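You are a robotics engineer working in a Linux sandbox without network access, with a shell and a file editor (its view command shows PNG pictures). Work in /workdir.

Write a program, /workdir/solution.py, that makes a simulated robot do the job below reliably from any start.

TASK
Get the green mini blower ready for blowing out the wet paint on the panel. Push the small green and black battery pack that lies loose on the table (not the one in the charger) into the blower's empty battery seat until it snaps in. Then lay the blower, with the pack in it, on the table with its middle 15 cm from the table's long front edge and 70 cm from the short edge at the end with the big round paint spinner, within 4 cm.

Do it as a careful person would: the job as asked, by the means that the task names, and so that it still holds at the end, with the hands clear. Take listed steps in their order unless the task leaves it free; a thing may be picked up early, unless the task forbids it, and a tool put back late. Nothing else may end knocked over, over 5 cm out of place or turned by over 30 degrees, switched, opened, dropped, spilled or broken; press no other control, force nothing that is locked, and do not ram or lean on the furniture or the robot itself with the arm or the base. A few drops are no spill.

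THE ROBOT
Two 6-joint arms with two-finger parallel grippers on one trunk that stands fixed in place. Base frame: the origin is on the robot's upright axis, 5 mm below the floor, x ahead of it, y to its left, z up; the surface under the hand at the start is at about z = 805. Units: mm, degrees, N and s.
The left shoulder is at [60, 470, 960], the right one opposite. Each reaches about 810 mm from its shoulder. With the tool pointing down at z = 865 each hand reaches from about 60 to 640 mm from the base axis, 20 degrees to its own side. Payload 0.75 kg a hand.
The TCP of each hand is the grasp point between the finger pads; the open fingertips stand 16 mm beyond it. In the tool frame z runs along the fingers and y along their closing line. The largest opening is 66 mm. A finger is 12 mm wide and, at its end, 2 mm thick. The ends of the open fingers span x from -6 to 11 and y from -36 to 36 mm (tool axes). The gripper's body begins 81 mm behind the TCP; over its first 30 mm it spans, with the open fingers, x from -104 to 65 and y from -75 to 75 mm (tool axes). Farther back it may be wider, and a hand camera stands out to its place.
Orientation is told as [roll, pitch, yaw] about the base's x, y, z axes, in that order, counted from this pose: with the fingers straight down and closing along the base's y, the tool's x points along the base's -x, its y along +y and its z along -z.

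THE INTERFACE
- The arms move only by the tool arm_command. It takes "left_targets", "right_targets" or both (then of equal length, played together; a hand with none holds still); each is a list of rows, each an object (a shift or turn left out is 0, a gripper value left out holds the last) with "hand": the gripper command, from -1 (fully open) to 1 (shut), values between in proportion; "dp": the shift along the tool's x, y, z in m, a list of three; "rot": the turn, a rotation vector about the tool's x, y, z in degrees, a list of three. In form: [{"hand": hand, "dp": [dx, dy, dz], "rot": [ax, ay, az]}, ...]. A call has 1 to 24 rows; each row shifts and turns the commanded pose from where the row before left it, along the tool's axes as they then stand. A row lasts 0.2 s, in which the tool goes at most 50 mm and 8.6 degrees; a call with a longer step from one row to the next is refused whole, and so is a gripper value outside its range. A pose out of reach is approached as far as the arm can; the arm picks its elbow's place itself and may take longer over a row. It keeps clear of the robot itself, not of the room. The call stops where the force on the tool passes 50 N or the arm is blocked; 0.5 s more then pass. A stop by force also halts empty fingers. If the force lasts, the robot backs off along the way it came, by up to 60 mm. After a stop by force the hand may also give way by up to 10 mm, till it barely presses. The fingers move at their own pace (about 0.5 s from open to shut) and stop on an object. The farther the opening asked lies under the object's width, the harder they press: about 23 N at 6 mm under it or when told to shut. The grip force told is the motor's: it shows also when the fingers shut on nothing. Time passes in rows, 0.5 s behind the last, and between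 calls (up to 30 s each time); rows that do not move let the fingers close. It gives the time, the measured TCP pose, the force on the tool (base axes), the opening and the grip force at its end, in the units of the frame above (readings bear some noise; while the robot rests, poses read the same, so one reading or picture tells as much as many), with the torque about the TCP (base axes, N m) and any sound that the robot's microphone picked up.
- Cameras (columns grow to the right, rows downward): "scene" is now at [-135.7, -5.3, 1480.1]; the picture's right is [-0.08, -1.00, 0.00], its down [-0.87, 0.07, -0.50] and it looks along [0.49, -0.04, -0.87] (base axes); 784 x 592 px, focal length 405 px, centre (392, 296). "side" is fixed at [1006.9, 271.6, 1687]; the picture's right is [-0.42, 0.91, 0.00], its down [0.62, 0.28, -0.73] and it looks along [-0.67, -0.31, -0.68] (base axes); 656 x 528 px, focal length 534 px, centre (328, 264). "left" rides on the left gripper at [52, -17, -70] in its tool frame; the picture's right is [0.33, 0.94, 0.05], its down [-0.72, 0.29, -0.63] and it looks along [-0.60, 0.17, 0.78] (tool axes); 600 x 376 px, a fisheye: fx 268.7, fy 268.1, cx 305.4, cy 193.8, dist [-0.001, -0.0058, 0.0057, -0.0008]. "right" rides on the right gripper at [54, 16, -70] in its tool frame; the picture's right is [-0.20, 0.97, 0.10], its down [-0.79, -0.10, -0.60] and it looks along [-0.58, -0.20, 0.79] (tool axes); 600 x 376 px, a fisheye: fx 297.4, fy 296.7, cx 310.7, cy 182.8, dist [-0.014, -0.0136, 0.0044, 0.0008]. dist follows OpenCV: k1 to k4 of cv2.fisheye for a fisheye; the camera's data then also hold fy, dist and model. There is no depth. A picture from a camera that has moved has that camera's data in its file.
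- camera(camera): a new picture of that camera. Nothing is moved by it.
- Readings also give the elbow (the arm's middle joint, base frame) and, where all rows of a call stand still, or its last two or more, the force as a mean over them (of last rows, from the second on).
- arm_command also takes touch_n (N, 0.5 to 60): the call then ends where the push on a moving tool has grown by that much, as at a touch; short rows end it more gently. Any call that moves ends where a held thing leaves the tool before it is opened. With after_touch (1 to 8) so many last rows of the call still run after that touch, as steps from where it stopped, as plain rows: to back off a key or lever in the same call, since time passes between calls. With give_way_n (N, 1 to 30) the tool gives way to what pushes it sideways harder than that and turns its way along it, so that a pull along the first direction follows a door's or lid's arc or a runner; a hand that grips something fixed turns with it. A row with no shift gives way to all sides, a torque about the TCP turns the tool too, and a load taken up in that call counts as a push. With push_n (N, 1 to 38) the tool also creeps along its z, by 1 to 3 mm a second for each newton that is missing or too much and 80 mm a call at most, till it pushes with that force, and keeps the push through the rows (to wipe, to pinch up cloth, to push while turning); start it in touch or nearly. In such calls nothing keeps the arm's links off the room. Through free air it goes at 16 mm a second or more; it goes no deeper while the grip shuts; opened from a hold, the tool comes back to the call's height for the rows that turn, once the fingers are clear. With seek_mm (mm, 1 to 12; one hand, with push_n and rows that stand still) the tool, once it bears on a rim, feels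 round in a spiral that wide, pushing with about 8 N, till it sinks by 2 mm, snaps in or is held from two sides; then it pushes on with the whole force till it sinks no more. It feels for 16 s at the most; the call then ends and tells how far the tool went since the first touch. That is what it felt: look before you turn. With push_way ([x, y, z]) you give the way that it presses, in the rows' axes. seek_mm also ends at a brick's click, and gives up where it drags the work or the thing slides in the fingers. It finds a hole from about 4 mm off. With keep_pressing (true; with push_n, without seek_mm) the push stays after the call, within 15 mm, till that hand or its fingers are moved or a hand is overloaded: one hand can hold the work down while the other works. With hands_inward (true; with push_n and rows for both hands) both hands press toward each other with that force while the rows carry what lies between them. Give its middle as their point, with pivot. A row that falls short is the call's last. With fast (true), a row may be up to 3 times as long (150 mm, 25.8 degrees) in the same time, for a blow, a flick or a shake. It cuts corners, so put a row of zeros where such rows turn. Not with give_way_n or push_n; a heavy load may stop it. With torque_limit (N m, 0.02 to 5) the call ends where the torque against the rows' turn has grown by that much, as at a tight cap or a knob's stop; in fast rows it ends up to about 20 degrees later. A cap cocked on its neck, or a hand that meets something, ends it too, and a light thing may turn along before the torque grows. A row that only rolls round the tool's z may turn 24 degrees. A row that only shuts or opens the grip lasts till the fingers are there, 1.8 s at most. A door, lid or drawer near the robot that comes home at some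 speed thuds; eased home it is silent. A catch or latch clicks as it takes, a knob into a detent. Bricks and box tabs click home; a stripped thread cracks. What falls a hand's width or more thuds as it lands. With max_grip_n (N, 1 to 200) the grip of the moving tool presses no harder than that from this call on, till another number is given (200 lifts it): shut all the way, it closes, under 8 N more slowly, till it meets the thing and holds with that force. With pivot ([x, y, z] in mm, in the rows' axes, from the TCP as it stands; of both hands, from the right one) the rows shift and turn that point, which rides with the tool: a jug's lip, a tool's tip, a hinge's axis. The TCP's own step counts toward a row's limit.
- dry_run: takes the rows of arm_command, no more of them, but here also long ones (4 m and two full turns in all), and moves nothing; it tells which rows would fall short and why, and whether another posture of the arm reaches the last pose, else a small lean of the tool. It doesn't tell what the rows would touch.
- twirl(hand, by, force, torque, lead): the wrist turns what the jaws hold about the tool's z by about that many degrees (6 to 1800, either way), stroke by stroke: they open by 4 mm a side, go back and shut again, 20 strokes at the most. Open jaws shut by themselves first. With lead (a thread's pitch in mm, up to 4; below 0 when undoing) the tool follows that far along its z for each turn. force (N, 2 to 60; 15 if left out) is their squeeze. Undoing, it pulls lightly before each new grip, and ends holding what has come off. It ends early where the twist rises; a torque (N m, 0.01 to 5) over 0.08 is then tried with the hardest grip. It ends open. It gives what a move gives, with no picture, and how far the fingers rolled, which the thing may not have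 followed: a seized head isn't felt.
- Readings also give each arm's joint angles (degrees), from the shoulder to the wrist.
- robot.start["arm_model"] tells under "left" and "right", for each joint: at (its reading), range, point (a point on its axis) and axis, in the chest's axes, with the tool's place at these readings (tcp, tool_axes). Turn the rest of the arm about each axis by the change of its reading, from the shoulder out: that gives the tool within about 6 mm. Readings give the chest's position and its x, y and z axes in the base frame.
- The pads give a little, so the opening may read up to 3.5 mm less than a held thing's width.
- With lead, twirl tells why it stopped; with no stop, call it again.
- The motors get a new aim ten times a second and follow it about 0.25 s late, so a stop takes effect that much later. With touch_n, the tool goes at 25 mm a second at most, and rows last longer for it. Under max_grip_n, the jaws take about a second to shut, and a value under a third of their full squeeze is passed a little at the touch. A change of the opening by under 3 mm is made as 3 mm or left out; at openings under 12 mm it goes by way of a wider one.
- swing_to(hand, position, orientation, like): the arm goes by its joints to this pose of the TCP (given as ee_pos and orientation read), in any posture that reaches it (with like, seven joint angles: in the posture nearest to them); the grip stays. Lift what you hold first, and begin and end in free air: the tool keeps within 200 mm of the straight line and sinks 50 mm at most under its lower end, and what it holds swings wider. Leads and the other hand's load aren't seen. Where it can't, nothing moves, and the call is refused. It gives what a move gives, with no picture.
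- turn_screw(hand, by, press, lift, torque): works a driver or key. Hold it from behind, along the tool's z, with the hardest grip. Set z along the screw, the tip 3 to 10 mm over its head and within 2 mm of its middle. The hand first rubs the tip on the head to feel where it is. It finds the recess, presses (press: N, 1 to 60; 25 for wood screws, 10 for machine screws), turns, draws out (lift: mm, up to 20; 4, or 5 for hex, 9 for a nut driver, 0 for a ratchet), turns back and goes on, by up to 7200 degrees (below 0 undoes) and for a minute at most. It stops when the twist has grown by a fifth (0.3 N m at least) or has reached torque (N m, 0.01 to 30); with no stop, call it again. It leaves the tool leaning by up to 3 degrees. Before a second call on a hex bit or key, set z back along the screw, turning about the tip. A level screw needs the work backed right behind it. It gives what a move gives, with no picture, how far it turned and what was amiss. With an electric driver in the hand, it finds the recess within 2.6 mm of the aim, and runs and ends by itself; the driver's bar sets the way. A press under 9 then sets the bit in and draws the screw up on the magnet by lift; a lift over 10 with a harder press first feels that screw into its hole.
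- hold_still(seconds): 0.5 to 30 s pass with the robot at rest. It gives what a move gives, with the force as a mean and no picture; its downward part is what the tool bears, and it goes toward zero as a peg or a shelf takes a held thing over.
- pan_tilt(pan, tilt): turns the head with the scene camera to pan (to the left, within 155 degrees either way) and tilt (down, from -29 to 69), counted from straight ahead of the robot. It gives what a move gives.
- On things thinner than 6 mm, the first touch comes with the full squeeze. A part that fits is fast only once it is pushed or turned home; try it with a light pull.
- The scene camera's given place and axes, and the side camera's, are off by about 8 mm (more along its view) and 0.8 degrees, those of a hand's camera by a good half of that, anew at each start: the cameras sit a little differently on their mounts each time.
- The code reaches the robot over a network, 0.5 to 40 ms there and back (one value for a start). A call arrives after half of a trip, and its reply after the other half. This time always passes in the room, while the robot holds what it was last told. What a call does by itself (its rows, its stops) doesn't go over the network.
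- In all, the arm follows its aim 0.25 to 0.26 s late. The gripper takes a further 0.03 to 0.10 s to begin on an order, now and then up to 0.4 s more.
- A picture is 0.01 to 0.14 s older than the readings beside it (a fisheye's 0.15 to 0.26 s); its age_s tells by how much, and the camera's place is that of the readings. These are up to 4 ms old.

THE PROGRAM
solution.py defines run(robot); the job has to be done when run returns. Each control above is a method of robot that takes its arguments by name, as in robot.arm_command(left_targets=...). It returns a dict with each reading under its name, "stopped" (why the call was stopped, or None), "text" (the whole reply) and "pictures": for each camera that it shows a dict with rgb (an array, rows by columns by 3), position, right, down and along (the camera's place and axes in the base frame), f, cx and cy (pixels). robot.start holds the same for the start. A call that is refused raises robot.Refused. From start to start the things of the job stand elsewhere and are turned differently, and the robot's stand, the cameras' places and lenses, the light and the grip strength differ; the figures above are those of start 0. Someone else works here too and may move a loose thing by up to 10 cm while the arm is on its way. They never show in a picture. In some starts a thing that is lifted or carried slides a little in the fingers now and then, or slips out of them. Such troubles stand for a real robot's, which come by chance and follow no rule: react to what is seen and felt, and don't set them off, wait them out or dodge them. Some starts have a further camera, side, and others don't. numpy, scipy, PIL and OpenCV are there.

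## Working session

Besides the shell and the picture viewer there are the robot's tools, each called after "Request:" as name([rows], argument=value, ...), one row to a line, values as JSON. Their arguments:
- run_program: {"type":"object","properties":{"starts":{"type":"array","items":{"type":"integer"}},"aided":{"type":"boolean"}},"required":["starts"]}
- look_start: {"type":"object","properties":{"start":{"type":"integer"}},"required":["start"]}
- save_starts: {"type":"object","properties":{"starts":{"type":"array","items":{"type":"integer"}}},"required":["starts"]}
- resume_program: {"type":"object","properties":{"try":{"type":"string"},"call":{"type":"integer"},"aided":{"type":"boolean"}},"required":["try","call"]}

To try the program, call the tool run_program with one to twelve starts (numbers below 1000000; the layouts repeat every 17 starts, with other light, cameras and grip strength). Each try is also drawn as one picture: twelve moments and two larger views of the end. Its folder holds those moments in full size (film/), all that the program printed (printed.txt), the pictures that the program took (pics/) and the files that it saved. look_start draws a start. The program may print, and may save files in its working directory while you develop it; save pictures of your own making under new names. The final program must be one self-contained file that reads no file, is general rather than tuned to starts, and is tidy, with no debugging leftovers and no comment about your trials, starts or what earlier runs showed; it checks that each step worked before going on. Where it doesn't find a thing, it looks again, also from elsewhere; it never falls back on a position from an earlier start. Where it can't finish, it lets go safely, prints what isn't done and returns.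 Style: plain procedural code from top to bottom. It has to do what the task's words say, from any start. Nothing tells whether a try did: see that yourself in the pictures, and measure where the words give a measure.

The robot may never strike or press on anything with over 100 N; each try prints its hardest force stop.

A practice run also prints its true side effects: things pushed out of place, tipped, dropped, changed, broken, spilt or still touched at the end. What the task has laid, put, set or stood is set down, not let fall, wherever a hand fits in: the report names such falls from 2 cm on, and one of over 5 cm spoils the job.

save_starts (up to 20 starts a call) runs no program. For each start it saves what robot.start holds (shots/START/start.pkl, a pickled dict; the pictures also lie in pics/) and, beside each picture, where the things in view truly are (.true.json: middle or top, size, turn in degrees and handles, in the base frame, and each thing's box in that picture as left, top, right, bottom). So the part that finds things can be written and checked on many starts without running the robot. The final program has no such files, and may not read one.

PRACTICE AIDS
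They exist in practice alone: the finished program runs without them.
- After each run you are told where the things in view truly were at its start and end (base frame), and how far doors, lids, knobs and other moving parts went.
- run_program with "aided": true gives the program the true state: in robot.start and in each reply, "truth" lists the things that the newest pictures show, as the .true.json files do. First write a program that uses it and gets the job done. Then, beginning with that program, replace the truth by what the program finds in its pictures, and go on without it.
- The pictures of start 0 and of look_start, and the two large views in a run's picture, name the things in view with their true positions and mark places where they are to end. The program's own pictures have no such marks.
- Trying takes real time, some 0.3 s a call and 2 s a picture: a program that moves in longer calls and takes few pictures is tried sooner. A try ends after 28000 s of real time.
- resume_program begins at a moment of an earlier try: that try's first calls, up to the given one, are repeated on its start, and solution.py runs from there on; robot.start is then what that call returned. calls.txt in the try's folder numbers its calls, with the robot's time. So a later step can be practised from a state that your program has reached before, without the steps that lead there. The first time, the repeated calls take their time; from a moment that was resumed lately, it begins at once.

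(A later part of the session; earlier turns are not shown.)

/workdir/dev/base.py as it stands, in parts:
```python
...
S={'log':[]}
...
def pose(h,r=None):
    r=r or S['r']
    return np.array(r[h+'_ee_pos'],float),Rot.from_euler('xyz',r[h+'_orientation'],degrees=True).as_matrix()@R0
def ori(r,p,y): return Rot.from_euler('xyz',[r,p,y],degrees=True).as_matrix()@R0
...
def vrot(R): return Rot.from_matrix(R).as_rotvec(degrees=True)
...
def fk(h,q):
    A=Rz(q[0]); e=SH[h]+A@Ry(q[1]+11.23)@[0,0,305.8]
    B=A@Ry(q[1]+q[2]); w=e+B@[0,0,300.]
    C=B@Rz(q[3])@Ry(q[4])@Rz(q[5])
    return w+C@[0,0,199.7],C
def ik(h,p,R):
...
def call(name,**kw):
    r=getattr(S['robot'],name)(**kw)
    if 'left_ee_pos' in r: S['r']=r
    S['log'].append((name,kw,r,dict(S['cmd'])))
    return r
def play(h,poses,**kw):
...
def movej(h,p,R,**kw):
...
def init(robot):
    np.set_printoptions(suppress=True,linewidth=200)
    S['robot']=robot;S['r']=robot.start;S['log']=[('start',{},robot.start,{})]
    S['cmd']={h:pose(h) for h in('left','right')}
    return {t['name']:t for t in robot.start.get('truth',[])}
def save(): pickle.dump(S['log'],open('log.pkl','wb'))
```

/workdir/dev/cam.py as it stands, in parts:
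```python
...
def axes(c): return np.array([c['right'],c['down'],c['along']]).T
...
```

View /workdir/m2.png

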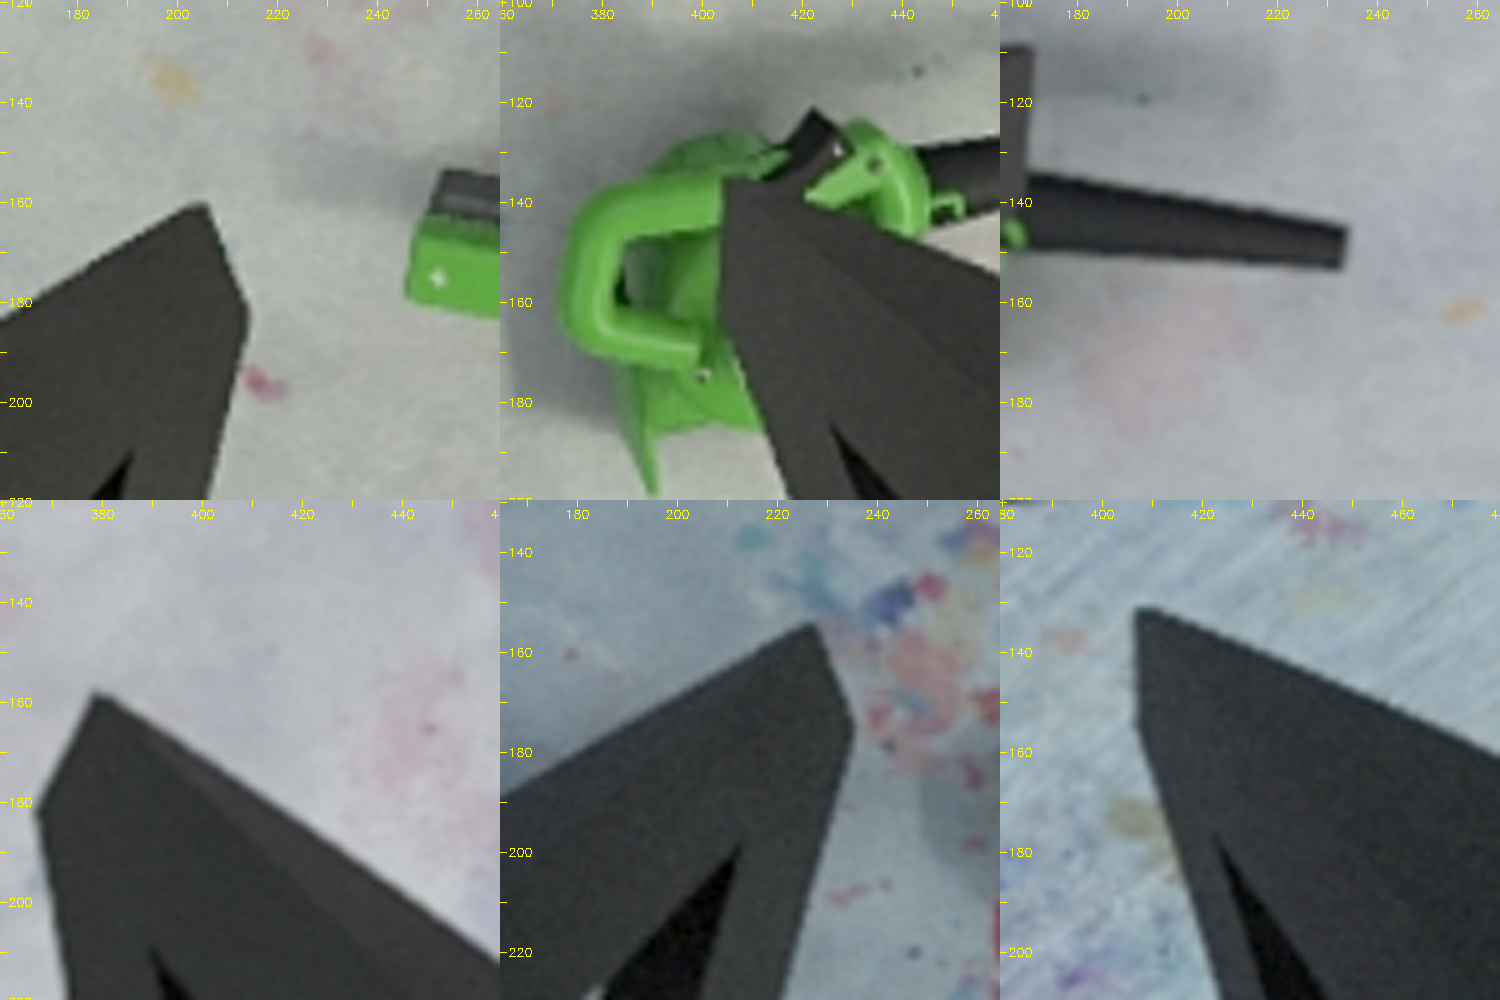

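View /workdir/m1.png

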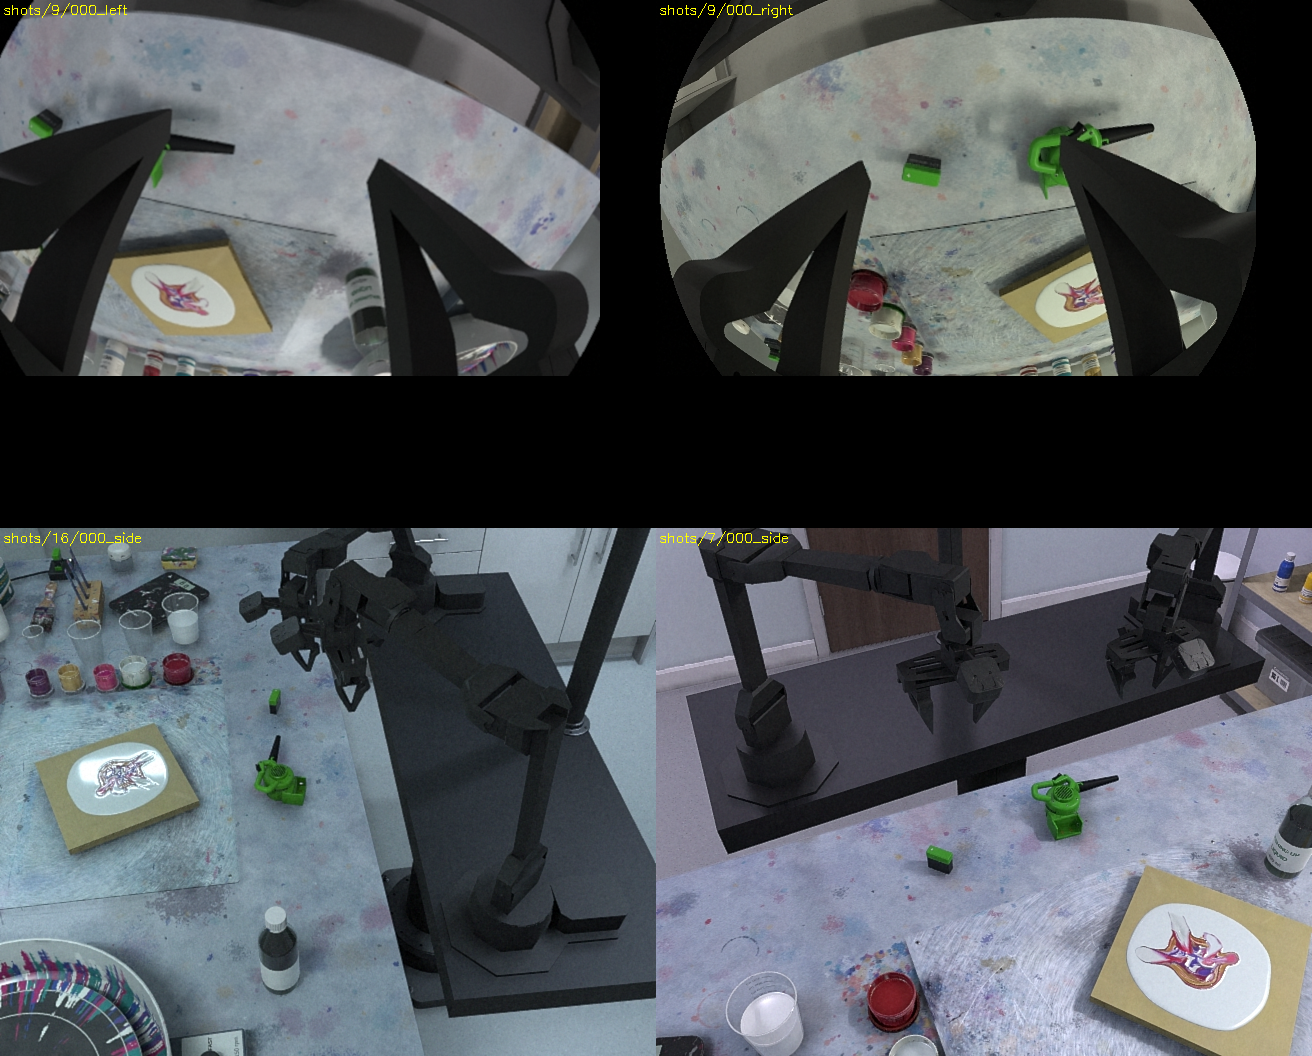

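```bash
cd /workdir; cat >> dev/base.py <<'E'
def jac(h,q):
    p,R=fk(h,q);J=[]
    for i in range(6):
        d=np.zeros(6);d[i]=.01;a,A=fk(h,q+d)
        J.append(np.r_[(a-p)/1000,np.radians(vrot(A@R.T))]/np.radians(.01))
    return np.array(J).T
def tau(h,r=None):
    r=r or S['r']
    return -jac(h,ik(h,*pose(h,r))).T@np.r_[r[h+'_ft_force'],r[h+'_moment']]
def grip(h,v,**kw): return call('arm_command',**{h+'_targets':[{'hand':v},{},{}]},**kw)
def playq(h,qs,**kw): return play(h,[fk(h,q) for q in qs],**kw)
E
cat > dev/e3.py <<'E'
def run(robot):
    T=init(robot)
    movej('left',[300,330,1080],ori(0,0,0))
    h='right'
    def rp(tag):
        p,R=S['cmd'][h];q,Q=pose(h)
        print(tag,'p',q,'e',(q-p).round(1),'dq',(ik(h,q,Q)-ik(h,p,R)).round(2),'tau',tau(h).round(2),'F',S['r'][h+'_ft_force'])
    movej(h,[430,-150,960],ori(0,0,30));rp('arrive')
    call('hold_still',seconds=2);rp('hold2')
    call('hold_still',seconds=5);rp('hold5')
    call('hold_still',seconds=20);rp('hold20')
    q0=ik(h,*S['cmd'][h])
    for a in list(np.arange(0,2.1,.25))+list(np.arange(1.75,-2.1,-.25))+list(np.arange(-1.75,.1,.25)):
        playq(h,[q0+a]*3);rp('all%+.2f'%a)
    rng=np.random.default_rng(0)
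    for k in range(6):
        playq(h,[q0+rng.choice([-2,2],6),q0,q0,q0]);rp('plain')
        playq(h,[q0+a*np.array([.5,1,-1,1,1,1]) for a in (1.4,-1.2,1,-.85,.7,-.55,.4,-.25,0,0,0)]);rp('dither')
    for v in (-1,-.3,.4,1):
        grip(h,v);print(v,S['r']['right_finger_gap'],S['r']['right_grip_force'],S['r']['right_ee_pos']);call('camera',camera=h)
    movej(h,[450,-320,900],ori(0,0,30));rp('arrive')
    for z in range(850,760,-5):
        movej(h,[450,-320,z],ori(0,0,30));rp('z%d'%z)
        if z%15==0: call('camera',camera=h)
        if S['r']['stopped'] or S['r']['right_ft_force'][2]>35: break
    movej(h,[450,-320,900],ori(0,0,30));rp('arrive')
    print(S['r'].keys())
    save()
E
cat dev/base.py dev/e3.py > solution.py
```

```text
(no output)
```

Request:
run_program(starts=[0], aided=true)

```text
start 0: the program ran to its end; ended at 116 s after 76 calls; force stops 0; side effects: none; picture: runs/004_start0/film.png
truly, at the start (base frame, mm): mini blower middle [357.0, -77.0, 835.0], turned 133.0 degrees; pouring table front top [369.0, -52.0, 805.0], turned -86.0 degrees; battery pack middle [403.0, -230.0, 826.0], turned -60.0 degrees; blower switch middle [344.0, -126.0, 859.0], turned to 8.0 degrees (shut 8.0, open -8.0); blower impeller middle [375.0, -102.0, 860.0], turned to -0.0 degrees (shut 0.0, open 360.0); crimson paint pot middle [627.0, -363.0, 829.0], turned -26.0 degrees; crimson paint lid middle [627.0, -363.0, 810.0], turned -26.0 degrees; white paint cup middle [621.0, -519.0, 855.0], turned -86.0 degrees; bottle cap middle [569.0, 365.0, 982.0], turned -114.0 degrees; thin white paint pot middle [724.0, -354.0, 830.0], turned 44.0 degrees; thin white paint lid middle [724.0, -354.0, 810.0], turned 44.0 degrees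; pouring medium bottle middle [569.0, 365.0, 896.0], turned -114.0 degrees; mixing cup middle [744.0, -452.0, 847.0], turned -103.0 degrees; magenta paint pot middle [787.0, -335.0, 831.0], turned -152.0 degrees; magenta paint lid middle [787.0, -335.0, 810.0], turned -152.0 degrees; wet painted panel middle [740.0, 25.0, 822.0], turned -103.0 degrees
truly, at the end (base frame, mm): mini blower middle [357.0, -77.0, 835.0], turned 133.0 degrees; pouring table front top [369.0, -52.0, 805.0], turned -86.0 degrees; battery pack middle [403.0, -230.0, 826.0], turned -60.0 degrees; crimson paint pot middle [627.0, -363.0, 829.0], turned -26.0 degrees; crimson paint lid middle [627.0, -363.0, 810.0], turned -26.0 degrees; blower switch middle [344.0, -126.0, 859.0], turned to 8.0 degrees (shut 8.0, open -8.0); blower impeller middle [375.0, -102.0, 860.0], turned to -0.0 degrees (shut 0.0, open 360.0); white paint cup middle [621.0, -519.0, 855.0], turned -86.0 degrees; bottle cap middle [569.0, 365.0, 982.0], turned -114.0 degrees; thin white paint pot middle [724.0, -354.0, 830.0], turned 44.0 degrees; thin white paint lid middle [724.0, -354.0, 810.0], turned 44.0 degrees; mixing cup middle [744.0, -452.0, 847.0], turned -103.0 degrees; pouring medium bottle middle [569.0, 365.0, 896.0], turned -114.0 degrees; magenta paint pot middle [787.0, -335.0, 831.0], turned -152.0 degrees; magenta paint lid middle [787.0, -335.0, 810.0], turned -152.0 degrees; spinner speed dial middle [513.0, 584.0, 860.0], turned to 0.0 degrees (shut 0.0, open 180.0)
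truly, parts that move: blower switch turns from 8 (shut) to -8 (open) degrees: 8 at the start, 8 to 8 on the way, 8 at the end; blower impeller turns from 0 (shut) to 360 (open) degrees: -0 at the start, -0 to -0 on the way, -0 at the end; spinner speed dial turns from 0 (shut) to 180 (open) degrees: 0 at the start, 0 to 0 on the way, 0 at the end
0.72  0.27 -0.17 -0.   -0.02] tau [-0.22  0.03  4.81 -0.01  3.03 -0.02] F [15.6, 6.6, -1.8]
z850 p [ 452.1 -319.8  859.3] e [2.1 0.2 9.3] dq [-0.   -1.14 -0.23 -0.18  0.43 -0.  ] tau [0.39 2.21 2.07 0.25 0.24 0.02] F [3.0, 0.1, 5.4]
z845 p [ 452.5 -319.6  853.5] e [2.5 0.4 8.5] dq [ 0.   -1.   -0.27 -0.19  0.33  0.01] tau [0.03 2.21 2.07 0.15 0.27 0.08] F [2.8, 0.8, 5.3]
z840 p [ 452.9 -319.5  848.8] e [2.9 0.5 8.8] dq [-0.   -0.99 -0.36 -0.19  0.42  0.  ] tau [-0.07  2.41  2.17  0.08  0.28  0.03] F [2.6, 1.1, 5.7]
z835 p [ 452.9 -319.5  843.1] e [2.9 0.5 8.1] dq [-0.   -0.93 -0.3  -0.19  0.3   0.01] tau [-0.25  2.18  1.74  0.01  0.08  0.02] F [1.6, 1.2, 5.4]
z830 p [ 453.1 -319.3  838. ] e [3.1 0.7 8. ] dq [ 0.01 -0.9  -0.34 -0.19  0.3   0.03] tau [-0.22  2.77  2.76  0.03  0.51  0.05] F [3.8, 1.9, 6.2]
z825 p [ 452.1 -319.8  833.6] e [2.1 0.2 8.6] dq [-0.01 -1.2   0.04 -0.17  0.12 -0.  ] tau [-0.63  2.28  1.85 -0.16  0.11 -0.01] F [1.5, 2.2, 5.6]
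z820 p [ 452.7 -319.7  827.5] e [2.7 0.3 7.5] dq [-0.06 -0.89 -0.23 -0.09  0.31 -0.1 ] tau [-0.2   2.09  1.53 -0.02 -0.02  0.  ] F [1.3, 1.0, 5.3]
z815 p [ 453.3 -319.5  823.3] e [3.3 0.5 8.3] dq [-0.03 -1.01 -0.21 -0.18  0.19 -0.02] tau [0.39 1.7  1.35 0.26 0.01 0.07] F [2.0, -0.4, 4.3]
z810 p [ 453.9 -319.4  820.8] e [ 3.9  0.6 10.8] dq [-0.06 -1.28 -0.34 -0.16  0.49 -0.05] tau [ 0.19  5.86  4.98  0.02  0.79 -0.03] F [5.8, 1.8, 13.0]
z805 p [ 454.  -319.5  820.8] e [ 4.   0.5 15.8] dq [-0.08 -1.93 -0.42 -0.14  1.11 -0.09] tau [ 0.21  8.06  4.47  0.05 -0.43 -0.04] F [0.6, -0.2, 20.4]
z800 p [ 454.2 -319.5  820.7] e [ 4.2  0.5 20.7] dq [-0.1  -2.55 -0.5  -0.12  1.73 -0.12] tau [ 0.67 11.48  4.73  0.21 -1.62 -0.04] F [-3.9, -3.1, 30.7]
z795 p [ 454.2 -319.6  820.7] e [ 4.2  0.4 25.7] dq [-0.1  -3.39 -0.24 -0.16  1.88 -0.09] tau [ 0.29 14.28  5.46  0.07 -2.22 -0.05] F [-6.8, -3.2, 38.6]
arrive p [ 448.  -321.8  891.7] e [-2.  -1.8 -8.3] dq [-0.07  1.09  0.09 -0.13  0.22 -0.01] tau [ 0.04 -3.28 -2.19  0.09  0.23  0.01] F [-0.7, -0.4, -8.6]
dict_keys(['stopped', 'text', 't', 'left_ee_pos', 'left_orientation', 'left_ft_force', 'left_mean force', 'left_moment', 'left_finger_gap', 'left_grip_force', 'left_joint angles', 'left_elbow', 'right_ee_pos', 'right_orientation', 'right_ft_force', 'right_mean force', 'right_moment', 'right_finger_gap', 'right_grip_force', 'right_joint angles', 'right_elbow', "right joints allow a turn about the tool's z of", 'chest position', 'chest axes', 'head pan, tilt', 'truth', 'pictures'])
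```

```bash
cd /workdir; head -54 runs/004_start0/printed.txt
```

```text
arrive p [ 429.3 -151.   963.3] e [-0.7 -1.   3.3] dq [ 0.05 -0.32 -0.11 -0.2   0.47  0.37] tau [ 0.23 -2.01 -5.69  0.15 -3.95  0.01] F [-13.5, -12.3, -3.6]
hold2 p [ 429.3 -151.   963.3] e [-0.7 -1.   3.3] dq [ 0.05 -0.32 -0.11 -0.2   0.47  0.37] tau [ 0.46 -1.78 -5.66  0.24 -4.05 -0.07] F [-13.6, -12.8, -3.1]
hold5 p [ 429.3 -151.   963.3] e [-0.7 -1.   3.3] dq [ 0.05 -0.32 -0.11 -0.2   0.47  0.37] tau [ 0.44 -1.3  -5.06  0.24 -3.8  -0.03] F [-12.6, -12.0, -2.1]
hold20 p [ 429.4 -150.9  963.3] e [-0.6 -0.9  3.3] dq [ 0.05 -0.29 -0.16 -0.2   0.49  0.37] tau [ 0.11 -1.66 -5.19  0.12 -3.71 -0.02] F [-12.8, -11.3, -2.9]
all+0.00 p [ 429.4 -150.9  963.3] e [-0.6 -0.9  3.3] dq [ 0.05 -0.29 -0.16 -0.2   0.49  0.37] tau [ 0.34 -1.55 -5.33  0.23 -3.9  -0.01] F [-13.1, -12.2, -2.6]
all+0.25 p [ 427.5 -148.3  960.5] e [0.9 0.7 3.9] dq [ 0.11 -0.19 -0.44 -0.29  0.2   0.11] tau [ 0.46 -0.57 -3.45  0.25 -2.4  -0.02] F [-9.6, -9.6, -1.8]
all+0.50 p [ 424.8 -147.3  959.5] e [1.7 0.7 6.3] dq [ 0.13 -0.49 -0.42 -0.48  0.02  0.13] tau [ 0.42  1.53  0.49  0.23 -0.2   0.03] F [-1.1, -2.2, 2.6]
all+0.75 p [ 422.8 -147.1  957. ] e [3.1 0.  7.1] dq [-0.03 -0.53 -0.52 -0.51 -0.02 -0.07] tau [0.51 2.29 1.98 0.34 0.61 0.05] F [2.4, 0.6, 4.3]
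all+1.00 p [ 418.9 -146.1  952.7] e [2.7 0.1 6.1] dq [-0.04 -0.57 -0.28 -0.39 -0.24 -0.22] tau [0.18 2.4  1.86 0.2  0.5  0.06] F [1.3, 0.5, 4.4]
all+1.25 p [ 415.4 -145.5  949.2] e [ 2.7 -0.1  5.9] dq [-0.06 -0.68 -0.07 -0.39 -0.42 -0.27] tau [0.17 1.65 0.9  0.17 0.11 0.02] F [-0.4, -0.9, 2.8]
all+1.50 p [ 410.6 -144.7  944.3] e [ 1.4 -0.1  4.2] dq [ 0.08 -0.34 -0.29 -0.49  0.1   0.25] tau [ 0.38 -0.08 -2.27  0.19 -1.8   0.02] F [-6.3, -7.0, 0.0]
all+1.75 p [ 407.7 -145.   940. ] e [ 2.  -1.2  3.1] dq [-0.08  0.03 -0.66 -0.46  0.63 -0.04] tau [ 0.59 -1.57 -4.72  0.41 -2.87  0.04] F [-11.1, -12.2, -3.3]
all+2.00 p [ 406.2 -143.2  940.2] e [ 4.1 -0.1  6.5] dq [-0.13 -0.24 -0.92 -0.5   0.36 -0.12] tau [0.29 2.3  1.76 0.22 0.28 0.01] F [1.7, 0.7, 4.7]
all+1.75 p [ 407.1 -143.5  940. ] e [1.4 0.3 3.1] dq [ 0.12  0.   -0.63 -0.49  0.43  0.15] tau [-0.07  1.85  1.75 -0.11  0.27  0.06] F [2.4, 2.3, 4.4]
all+1.50 p [ 408.2 -144.2  940.1] e [-1.   0.4  0. ] dq [ 0.23  0.25 -0.4  -0.27  0.6   0.27] tau [-0.23 -1.87 -4.65 -0.15 -2.85 -0.06] F [-11.3, -9.7, -3.4]
all+1.25 p [ 411.5 -145.6  940. ] e [-1.2 -0.2 -3.3] dq [ 0.14  0.53 -0.2  -0.14  0.49  0.19] tau [-0.26 -1.05 -0.77 -0.22 -0.33 -0.04] F [-0.5, 0.4, -1.5]
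all+1.00 p [ 414.2 -146.8  940.6] e [-2.  -0.6 -6. ] dq [ 0.22  0.76 -0.06 -0.27  0.55  0.41] tau [-0.47 -2.76 -3.86 -0.29 -1.84 -0.03] F [-7.5, -5.4, -5.2]
all+0.75 p [ 418.2 -147.2  941.8] e [-1.5 -0.1 -8.1] dq [ 0.24  0.97 -0.02 -0.3   0.28  0.46] tau [-0.24 -3.11 -3.2  -0.2  -1.07 -0.02] F [-4.6, -3.4, -6.2]
all+0.50 p [ 421.7 -148.6  943.1] e [ -1.4  -0.6 -10.1] dq [ 0.22  1.27 -0.12 -0.37  0.48  0.09] tau [-0.27 -2.08 -1.62 -0.12 -0.5  -0.01] F [-1.2, -0.3, -3.6]
all+0.25 p [ 425.5 -149.5  943.7] e [ -1.1  -0.5 -12.9] dq [ 0.1   1.6  -0.13 -0.14  0.41  0.07] tau [-0.03 -2.26 -0.72 -0.08  0.37 -0.03] F [2.2, 2.1, -4.2]
all+0.00 p [ 428.4 -149.4  946. ] e [ -1.6   0.6 -14. ] dq [ 0.24  1.68 -0.06 -0.15  0.24  0.25] tau [-0.28 -1.8   0.69 -0.2   1.27 -0.02] F [5.6, 5.7, -3.2]
all-0.25 p [ 432.  -150.9  949.5] e [ -1.4   0.1 -14. ] dq [ 0.18  1.6   0.04 -0.16  0.2   0.23] tau [-0.07 -1.4   1.67 -0.14  1.89 -0.03] F [8.3, 7.4, -2.4]
all-0.50 p [ 435.7 -151.6  953.8] e [ -1.1   0.5 -13.1] dq [ 0.2   1.5   0.05 -0.19  0.08  0.4 ] tau [-0.32 -1.02  2.73 -0.25  2.6  -0.03] F [10.7, 10.0, -1.6]
all-0.75 p [ 438.6 -153.2  955.4] e [ -1.5   0.  -15.1] dq [ 0.24  1.77 -0.04 -0.3   0.4   0.08] tau [-0.17 -2.99 -1.02 -0.2   0.63 -0.05] F [2.3, 2.5, -6.0]
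all-1.00 p [ 441.4 -154.   958.1] e [ -2.    0.4 -15.9] dq [ 0.29  1.78  0.09 -0.27  0.33  0.17] tau [-0.4  -2.54 -0.42 -0.28  0.72 -0.01] F [3.5, 4.0, -4.5]
all-1.25 p [ 444.9 -155.8  961.6] e [ -1.8  -0.2 -16. ] dq [ 0.17  1.74  0.15 -0.13  0.36  0.07] tau [-0.19 -3.59 -2.17 -0.22 -0.03 -0.03] F [-0.2, 0.4, -7.2]
all-1.50 p [ 447.1 -156.1  964.3] e [ -2.9   0.7 -16.9] dq [ 0.31  1.74  0.32 -0.09  0.27  0.25] tau [-0.54 -3.32 -1.99 -0.35 -0.1  -0.01] F [-0.4, 1.1, -6.4]
all-1.75 p [ 450.7 -157.4  968.2] e [ -2.6   0.7 -16.7] dq [ 0.37  1.53  0.61 -0.32 -0.11  0.39] tau [-0.55 -2.75 -0.69 -0.35  0.6  -0.03] F [3.0, 3.9, -4.8]
all-2.00 p [ 453.9 -159.2  972.6] e [ -2.6   0.2 -16. ] dq [ 0.26  1.53  0.46 -0.14  0.19  0.28] tau [-0.23 -2.72 -0.62 -0.2   0.61 -0.03] F [3.7, 3.6, -4.6]
all-1.75 p [ 454.  -158.5  972.9] e [  0.7  -0.4 -12. ] dq [ 0.08  1.24  0.23 -0.42 -0.23  0.11] tau [0.24 0.5  4.69 0.23 3.52 0.02] F [15.3, 11.5, 2.1]
all-1.50 p [ 452.4 -157.3  972.6] e [ 2.4 -0.5 -8.6] dq [-0.08  1.    0.   -0.35 -0.36 -0.1 ] tau [0.12 0.89 4.01 0.21 3.   0.02] F [11.6, 8.9, 2.0]
all-1.25 p [ 448.9 -155.9  972.1] e [ 2.2 -0.3 -5.5] dq [-0.06  0.79 -0.24 -0.32 -0.08 -0.03] tau [-0.04  0.32  2.22  0.13  1.9   0.07] F [6.4, 5.1, 0.3]
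all-1.00 p [ 445.5 -154.6  970. ] e [ 2.1 -0.2 -4. ] dq [-0.05  0.54 -0.11 -0.3  -0.25 -0.17] tau [0.48 0.94 3.92 0.32 2.89 0.03] F [11.5, 8.1, 2.0]
all-0.75 p [ 441.4 -153.3  968.5] e [ 1.3 -0.1 -2. ] dq [ 0.05  0.18  0.09 -0.38 -0.36 -0.09] tau [-0.26 -0.01  0.43 -0.03  0.57 -0.01] F [0.7, 1.3, -0.6]
all-0.50 p [ 439.1 -152.8  967.9] e [ 2.3 -0.7  1. ] dq [-0.06 -0.01 -0.16 -0.45 -0.2  -0.23] tau [0.64 1.85 3.11 0.41 1.84 0.06] F [7.0, 4.0, 3.4]
all-0.25 p [ 436.  -152.9  965.4] e [ 2.6 -1.9  1.9] dq [-0.16 -0.29  0.11 -0.5  -0.36 -0.36] tau [0.08 1.84 3.09 0.17 1.54 0.05] F [6.7, 5.3, 4.2]
all+0.00 p [ 431.  -152.1  963.6] e [ 1.  -2.1  3.6] dq [-0.06 -0.55  0.21 -0.49 -0.08 -0.  ] tau [0.18 2.37 2.8  0.08 0.9  0.04] F [5.0, 3.7, 5.6]
plain p [ 428.8 -150.2  951.8] e [-1.2 -0.2 -8.2] dq [ 0.27  0.55  0.67 -0.48 -0.53 -0.26] tau [-0.59 -2.95 -4.05 -0.13 -1.68  0.04] F [-8.3, -5.7, -6.5]
dither p [ 429.9 -151.5  954.5] e [-0.1 -1.5 -5.5] dq [-0.07  0.57  0.12 -0.15  0.15 -0.05] tau [-0.41  0.18  1.95 -0.28  1.37 -0.03] F [5.6, 6.0, 0.8]
plain p [ 431.  -150.4  961.5] e [ 1.  -0.4  1.5] dq [-0.06  0.01 -0.3  -0.12  0.21  0.15] tau [ 0.34  1.44  0.86  0.05 -0.23 -0.01] F [0.8, -0.2, 3.6]
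dither p [ 430.2 -151.1  955.3] e [ 0.2 -1.1 -4.7] dq [ 0.06  0.38  0.28 -0.42 -0.17  0.11] tau [ 0.67 -0.11  0.15  0.15 -0.03  0.  ] F [2.0, -0.1, 0.4]
plain p [ 426.6 -151.3  948. ] e [ -3.4  -1.3 -12. ] dq [ 0.27  0.84  0.95 -0.3  -0.2   0.4 ] tau [-0.38 -0.61  2.34 -0.19  2.08 -0.02] F [8.3, 8.3, -1.0]
dither p [ 430.7 -151.9  953. ] e [ 0.7 -1.9 -7. ] dq [-0.01  0.82 -0.   -0.52  0.2   0.05] tau [0.02 0.23 2.71 0.18 2.29 0.04] F [8.0, 6.7, -0.1]
plain p [ 429.3 -149.5  954.8] e [-0.7  0.5 -5.2] dq [ 0.23  0.85 -0.4  -0.33  0.52 -0.03] tau [-0.11  1.59  4.5  -0.14  2.76 -0.01] F [11.5, 10.3, 3.7]
dither p [ 430.  -152.4  953.7] e [ 0.  -2.4 -6.3] dq [-0.05  0.68  0.11 -0.4   0.31 -0.  ] tau [-0.28 -0.24  1.54 -0.13  1.31 -0.02] F [5.1, 5.2, -0.3]
plain p [ 429.4 -154.1  952.6] e [-0.6 -4.1 -7.4] dq [-0.07  0.72  0.26 -0.62  0.57  0.3 ] tau [ 0.47 -2.34 -1.99  0.31 -0.66 -0.02] F [-0.9, -2.0, -4.2]
dither p [ 430.2 -152.9  952.7] e [ 0.2 -2.9 -7.3] dq [-0.11  0.67  0.31 -0.4   0.12  0.04] tau [-0.3  -2.15 -1.39 -0.14  0.1   0.02] F [-1.0, -0.1, -4.9]
plain p [ 431.3 -150.   963.3] e [ 1.3 -0.   3.3] dq [-0.08 -0.1  -0.47 -0.06  0.28  0.03] tau [-0.03  1.77  3.02 -0.17  1.82 -0.01] F [5.8, 5.1, 3.1]
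dither p [ 430.  -151.5  960.4] e [ 0.  -1.5  0.4] dq [ 0.06 -0.08  0.05 -0.48  0.22  0.12] tau [-0.13  1.33  2.2  -0.13  0.97  0.  ] F [4.6, 4.3, 3.3]
-1 66.0 0.0 [430.0, -151.5, 960.4]
-0.3 43.0 0.0 [429.9, -151.6, 960.0]
0.4 20.0 0.0 [429.9, -151.6, 960.0]
1 0.0 17.6 [429.9, -151.6, 960.0]
arrive p [ 448.  -321.3  893.5] e [-2.  -1.3 -6.5] dq [ 0.01  0.72  0.27 -0.17 -0.   -0.02] tau [-0.22  0.03  4.81 -0.01  3.03 -0.02] F [15.6, 6.6, -1.8]
```

```bash
cd /workdir; mkdir -p src; cat > src/10_geometry.py <<'E'
# ---------------------------------------------------------------- geometry

def turn(vector):
    return Rotation.from_rotvec(vector, degrees=True).as_matrix()


def turn_of(matrix):
    return Rotation.from_matrix(matrix[:3, :3]).as_rotvec(degrees=True)


def frame(place=(0, 0, 0), axes=np.eye(3)):
    result = np.eye(4)
    result[:3, :3], result[:3, 3] = axes, place
    return result


def shift(x=0.0, y=0.0, z=0.0):
    return frame((x, y, z))


def spin(x=0.0, y=0.0, z=0.0):
    return frame(axes=turn([x, y, z]))


def apply(pose, points):
    return np.asarray(points, float) @ pose[:3, :3].T + pose[:3, 3]


def unit(vectors):
    return vectors / (norm(vectors, axis=-1, keepdims=True) + 1e-12)


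def wrap(angle):
    return (angle + 180) % 360 - 180


def heading(vector):
    return np.degrees(np.arctan2(vector[1], vector[0]))


def project(view, points):
    """Pixels of points that are given in the camera's axes."""
    off = np.hypot(points[..., 0], points[..., 1]) + 1e-9
    if "dist" in view:
        angle = np.arctan2(off, points[..., 2])
        scale = angle * np.polyval([*view["dist"][::-1], 1], np.minimum(angle, 1.5) ** 2) / off
    else:
        scale = 1 / np.maximum(points[..., 2], 1e-3)
    return (points[..., :2] * scale[..., None] * [view["f"], view.get("fy", view["f"])]
            + [view["cx"] - 0.5, view["cy"] - 0.5])


def sight_lines(view, pixels):
    """Unit vectors through pixels, in the camera's axes."""
    flat = (np.asarray(pixels, float) - [view["cx"] - 0.5, view["cy"] - 0.5]) / [view["f"], view.get("fy", view["f"])]
    off = norm(flat, axis=-1, keepdims=True) + 1e-9
    angle = np.arctan(off)
    if "dist" in view:
        for _ in range(8):
            angle = off / np.polyval([*view["dist"][::-1], 1], angle ** 2)
    return np.concatenate([np.sin(angle) * flat / off, np.cos(angle)], axis=-1)


def sample(image, pixels):
    return cv2.remap(image, np.asarray(pixels, np.float32), None, cv2.INTER_LINEAR)


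E
cat > src/20_shapes.py <<'E'
# ---------------------------------------------------------------- shapes

def box(xs, ys, zs):
    return np.array(list(product(xs, ys, zs)), float)


def soft_box(xs, ys, zs, radius):
    rounding = unit(box((0, 1), (0, 1), (0, 1))[1:]) * radius
    return np.vstack([corner + side * (rounding - radius)
                      for corner, side in zip(box(xs, ys, zs), box(*[(-1, 1)] * 3))])


def lathe(x, y, profile, count=32):
    """Points of an upright round body; the profile lists (radius, height)."""
    angles = np.arange(count) * 2 * np.pi / count
    return np.array([(x + r * np.cos(a), y + r * np.sin(a), z) for r, z in profile for a in angles])


def pipe(*sections):
    """Points of a round body along x; a section is (x, y, z, radius)."""
    return np.vstack([lathe(y, z, [(r, x)], 20)[:, [2, 0, 1]] for x, y, z, r in sections])


def balls(radius, *centres):
    rings = np.radians([-75, -45, -15, 15, 45, 75])
    ball = lathe(0, 0, list(zip(radius * np.cos(rings), radius * np.sin(rings))), 12)
    return np.vstack([ball + centre for centre in centres])


def solid(parts):
    """A shape made of convex parts, each as (shade, corners, face planes)."""
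    return [(shade, points, np.unique(ConvexHull(points).equations.round(5), axis=0)) for shade, points in parts]


def shades_seen(shape, eye, targets):
    """The shade of the first part that each ray from the eye through a target meets."""
    ways = unit(targets - eye)
    depth, shades = np.full(len(ways), np.inf), np.full(len(ways), LIGHT)
    for shade, points, planes in shape:
        middle = points.mean(0)
        near = np.flatnonzero(norm(np.cross(ways, middle - eye), axis=1) <= norm(points - middle, axis=1).max())
        slope = ways[near] @ planes[:, :3].T
        reach = -(planes[:, :3] @ eye + planes[:, 3]) / np.where(slope == 0, 1e-12, slope)
        enter = np.where(slope < 0, reach, 0).max(1)
        met = (enter < np.where(slope >= 0, reach, np.inf).min(1)) & (enter < depth[near])
        depth[near[met]], shades[near[met]] = enter[met], shade
    return shades


E
cat > dev/head.py <<'E'
from itertools import product
import cv2, pickle, json, sys, time
import numpy as np
from numpy.linalg import inv, norm
from scipy.spatial import ConvexHull
from scipy.spatial.transform import Rotation
LIGHT,GREEN,DARK=0,1,2
np.set_printoptions(suppress=True,linewidth=200,precision=2)
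E
cat > dev/track0.py <<'E'
def prepare(pic):
    v=dict(pic); rgb=pic['rgb'].astype(np.float32)
    lum=rgb.mean(2); px=rgb[lum>np.percentile(lum,65)]
    white=np.median(px,0); rgb=rgb/white
    v['bright']=rgb.mean(2); v['green']=rgb[...,1]-(rgb[...,0]*.75+rgb[...,2]*.25); v['nrgb']=rgb
    u,_,w=np.linalg.svd(np.array([pic['right'],pic['down'],pic['along']]).T)
    v['pose']=frame(pic['position'],u@w)
    v['free']=np.ones(lum.shape,np.float32)
    return v
def outline(shape,eye,pixel,step=3):
    P=[];N=[];I=[];off=0
    for shade,pts,_ in shape:
        way=unit(pts.mean(0)-eye); a=unit(np.cross(way,[.6,.8,.01])); b=np.cross(way,a)
        d=pts-eye; flat=np.c_[d@a,d@b]/(d@way)[:,None]
        ring=cv2.convexHull((flat*1000).astype(np.float32),returnPoints=False).ravel(); ring=np.r_[ring,ring[0]]
        L=np.r_[0,np.cumsum(norm(np.diff(flat[ring],axis=0),axis=1))]
        s=np.interp(np.arange(pixel,L[-1],pixel*step),L,np.arange(len(L))); k=s.astype(int); t=s-k
        p=pts[ring[k]]*(1-t[:,None])+pts[ring[k+1]]*t[:,None]
        n=unit(np.cross(pts[ring[k+1]]-pts[ring[k]],p-eye))*norm(p-eye,axis=1,keepdims=True)*pixel
        P.append(p);N.append(n);I.append(np.c_[ring[k]+off,ring[k+1]+off,t]);off+=len(pts)
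    P,N,I=map(np.vstack,(P,N,I))
    s=shades_seen(shape,eye,np.vstack([P+N*k for k in(-2.5,-.1,.1,2.5)])).reshape(4,-1)
    ok=(s[0]==s[1])&(s[2]==s[3])&(s[1]!=s[2])&(s.max(0)<3)
    g=(s[1]==GREEN)|(s[2]==GREEN)
    N=N*np.where(np.where(g,s[1]==GREEN,s[1]==LIGHT),1,-1)[:,None]
    return P[ok],N[ok],g[ok],I[ok]
def edges(v,T,P,N,g,span):
    uv=project(v,apply(T,P)); n=unit(project(v,apply(T,P+N))-uv)
    ts=np.arange(-span-3,span+3.1,.5)
    grid=uv[:,None]+n[:,None]*ts[:,None]; side=(n[:,::-1]*[1,-1])[:,None]
    f=sum(np.where(g[:,None],sample(v['green'],grid+side*k),sample(v['bright'],grid+side*k)) for k in(-1,0,1))/3
    fr=sample(v['free'],grid)
    drop=cv2.filter2D(f,-1,np.array([[1,2,2,0,-2,-2,-1]],np.float32)/5)
    hi,lo=f[:,1:-11],f[:,11:-1]; d0,d1,d2=drop[:,5:-7],drop[:,6:-6],drop[:,7:-5]
    ok=(d1>d0)&(d1>=d2)&(hi-lo>.06)&(lo<hi*np.where(g,.45,.7)[:,None])&(fr[:,1:-11]>.99)&(fr[:,11:-1]>.99)
    sc=ok*(hi-lo)/(abs(hi)+.1)*np.sqrt(abs(d1))/(1+(ts[6:-6]/span)**2*2)
    k=sc.argmax(1);r=np.arange(len(k))
    t=ts[6:-6][k]+.25*(d0-d2)[r,k]/np.minimum((d0+d2-2*d1)[r,k],-1e-6)
    return uv+n*t[:,None],n,ok[r,k]&(fr[:,len(ts)//2]>.99),fr[:,len(ts)//2]>.99
def fit(v,shape,T,sig=(20,20,20,4,4,4),spans=(14,9,6,4,2.5,2),keep=None,mid=(0,0,30)):
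    x=np.zeros(6);mid=np.array(mid,float)
    mk=lambda x:T@shift(*(mid+x[:3]))@spin(*x[3:])@shift(*-mid)
    for span in spans:
        P,N,g,I=outline(shape,inv(mk(x))[:3,3],1/v['f'])
        if keep is not None: m=keep(P);P,N,g,I=P[m],N[m],g[m],I[m]
        e,n,ok,vis=edges(v,mk(x),P,N,g,span)
        res=lambda x:((project(v,apply(mk(x),P))-e)*n).sum(1)
        J=np.array([(res(x+d)-res(x))/.01 for d in np.eye(6)*.01]).T
        for s in (span,span/2,span/4,span/4):
            r=res(x);w=ok/(1+(r/s)**2)**2/(span/2)**2
            W=np.diag(1/np.array(sig,float)**2)
            x=x-np.linalg.solve(J.T@(J*w[:,None])+W,J.T@(w*r)+W@x)
    r=res(x)
    return mk(x),dict(P=P,e=e,n=n,ok=ok,vis=vis,I=I,r=r,g=g,score=(ok&(abs(r)<1)).sum()/max(vis.sum(),1),x=x)
def draw(v,T,info,sc=3,half=90):
    uv=project(v,apply(T,info['P']));c=((uv.min(0)+uv.max(0))/2).astype(int)
    hx,hy=(half,half) if np.isscalar(half) else half
    M=np.array([[sc,0,-(c[0]-hx)*sc],[0,sc,-(c[1]-hy)*sc]],float)
    im=cv2.warpAffine((255*(v['rgb'][...,::-1]/255)**.7).astype(np.uint8),M,(2*hx*sc,2*hy*sc),flags=cv2.INTER_CUBIC)
    for p,ok,r,vis in zip(uv,info['ok'],info['r'],info['vis']):
        if vis: cv2.circle(im,tuple(((M@[*p,1])*16).astype(int)),20,(255,255,0) if ok and abs(r)<1 else (0,0,255),-1,cv2.LINE_AA,4)
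    cv2.putText(im,'%.2f'%info['score'],(3,15),0,.5,(0,255,255))
    return im
def sheet(ims,n,out='m1.png'):
    ims=list(ims)
    while len(ims)%n: ims.append(ims[0]*0)
    cv2.imwrite(out,np.vstack([np.hstack(ims[i:i+n]) for i in range(0,len(ims),n)]))
E
cat > dev/fitfinger.py <<'E'
for f in ('dev/head.py','src/10_geometry.py','src/20_shapes.py','dev/track0.py'): exec(open(f).read())
from scipy.optimize import least_squares
def tool(r,h): return frame(r[h+'_ee_pos'],Rotation.from_euler('xyz',r[h+'_orientation'],degrees=True).as_matrix()@np.diag([-1.,1,-1]))
V=[]
for i in range(20):
    s=pickle.load(open(f'shots/{i}/start.pkl','rb'))
    for h in('left','right'):
        v=prepare(s['pictures'][h]);v['T0']=inv(v['pose'])@tool(s,h);v['T']=v['T0'];v['gap']=s[h+'_finger_gap'];v['id']=len(V);V.append(v)
for n,kw,r,cmd in pickle.load(open('runs/004_start0/log.pkl','rb')):
    if n=='camera':
        if rd['right_ee_pos'][2]>900:
            v=prepare(r['pictures']['right']);v['T0']=V[1]['T0'];v['T']=v['T0'];v['gap']=rd['right_finger_gap'];v['id']=1;V.append(v)
    else: rd=r
def parts(p,gap):
    x0,x1,th,z,X0,X1,TH,g0,g1=p
    pts=np.vstack([box((x0,x1),(g0,th),(z,)),box((X0,X1),(g1,TH),(-24,))])+[0,gap/2,0]
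    return [(DARK,pts),(DARK,pts*[1,-1,1])]
p=np.array([-3,8,2,16,-8,14,18,0,0.])
for it in range(4):
    infos=[]
    for v in V:
        v['T'],i=fit(v,solid(parts(p,v['gap'])),v['T'],(5,5,5,.2,.2,.2),(24,16,10,6,4) if it<2 else (4,2),lambda P:P[:,2]>-14,inv(v['T'])[:3,3]);infos.append(i)
    def mk(v,x): return spin(*x[3:])@shift(*(v['T0'][:3,:3]@x[:3]))@v['T0']
    def f(x):
        R=[]
        for v,i in zip(V,infos):
            X=np.vstack([a for _,a in parts(x[:9],v['gap'])]);I=i['I'];P=X[I[:,0].astype(int)]*(1-I[:,2:])+X[I[:,1].astype(int)]*I[:,2:]
            R.append((((project(v,apply(mk(v,x[9+6*v['id']:15+6*v['id']]),P))-i['e'])*i['n']).sum(1))[i['ok']])
        return np.r_[np.concatenate(R),(x[9:].reshape(-1,6)/[4,4,4,.45,.45,.45]).ravel()*.3]
    x=least_squares(f,np.r_[p,np.zeros(240)] if it==0 else x,loss='soft_l1',f_scale=.5,max_nfev=8).x;p=x[:9]
    for v in V: v['T']=mk(v,x[9+6*v['id']:15+6*v['id']])
    print(p,np.median(abs(f(x))),x[9:].reshape(-1,6).std(0),x[9:].reshape(-1,6).mean(0))
print(x[15:21],[round(i['score'],2) for i in infos])
sheet([draw(v,v['T'],i,2,(190,70)) for v,i in list(zip(V,infos))[-8:]],2)
E
time python3 dev/fitfinger.py
```

```text
[-1.88  7.96  1.63 17.36 -9.51 17.   18.2   0.26  0.98] 1.2317511235352308 [1.32 0.85 0.78 1.65 1.15 0.29] [ 0.06  0.08  0.09  0.21  0.09 -0.06]
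[-1.81  8.05  1.49 17.17 -9.81 17.07 18.    0.18  1.17] 0.7269730653662355 [1.39 0.93 0.92 1.61 1.2  0.3 ] [ 0.06  0.12  0.09  0.2   0.14 -0.07]
[ -1.14   8.68   1.24  15.95 -12.98  17.58  16.93  -0.18   2.68] 0.21714974898277922 [2.46 1.34 2.76 1.2  1.12 0.55] [ 0.03  0.18  0.09  0.13  0.12 -0.12]
[ -1.1    8.74   1.36  15.75 -13.67  17.69  16.67  -0.17   2.99] 0.18904046389279108 [2.66 1.44 3.04 1.09 1.09 0.53] [ 0.02  0.19  0.09  0.11  0.07 -0.18]
[-3.33 -0.88  4.3  -0.06 -0.59 -0.1 ] [np.float64(1.0), np.float64(1.0), np.float64(1.0), np.float64(0.8), np.float64(0.41), np.float64(1.0), np.float64(0.87), np.float64(0.9), np.float64(0.71), np.float64(0.92), np.float64(0.72), np.float64(0.48), np.float64(0.97), np.float64(0.74), np.float64(0.99), np.float64(0.7), np.float64(0.09), np.float64(0.66), np.float64(0.96), np.float64(0.59), np.float64(0.89), np.float64(0.92), np.float64(0.68), np.float64(0.95), np.float64(0.57), np.float64(0.72), np.float64(1.0), np.float64(0.93), np.float64(0.83), np.float64(0.89), np.float64(0.98), np.float64(0.98), np.float64(0.84), np.float64(0.85), np.float64(1.0), np.float64(0.9), np.float64(0.92), np.float64(0.99), np.float64(1.0), np.float64(0.9), np.float64(1.0), np.float64(1.0), np.float64(1.0), np.float64(0.84)]
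real	0m21.402s
user	0m26.635s
sys	0m0.456s
```

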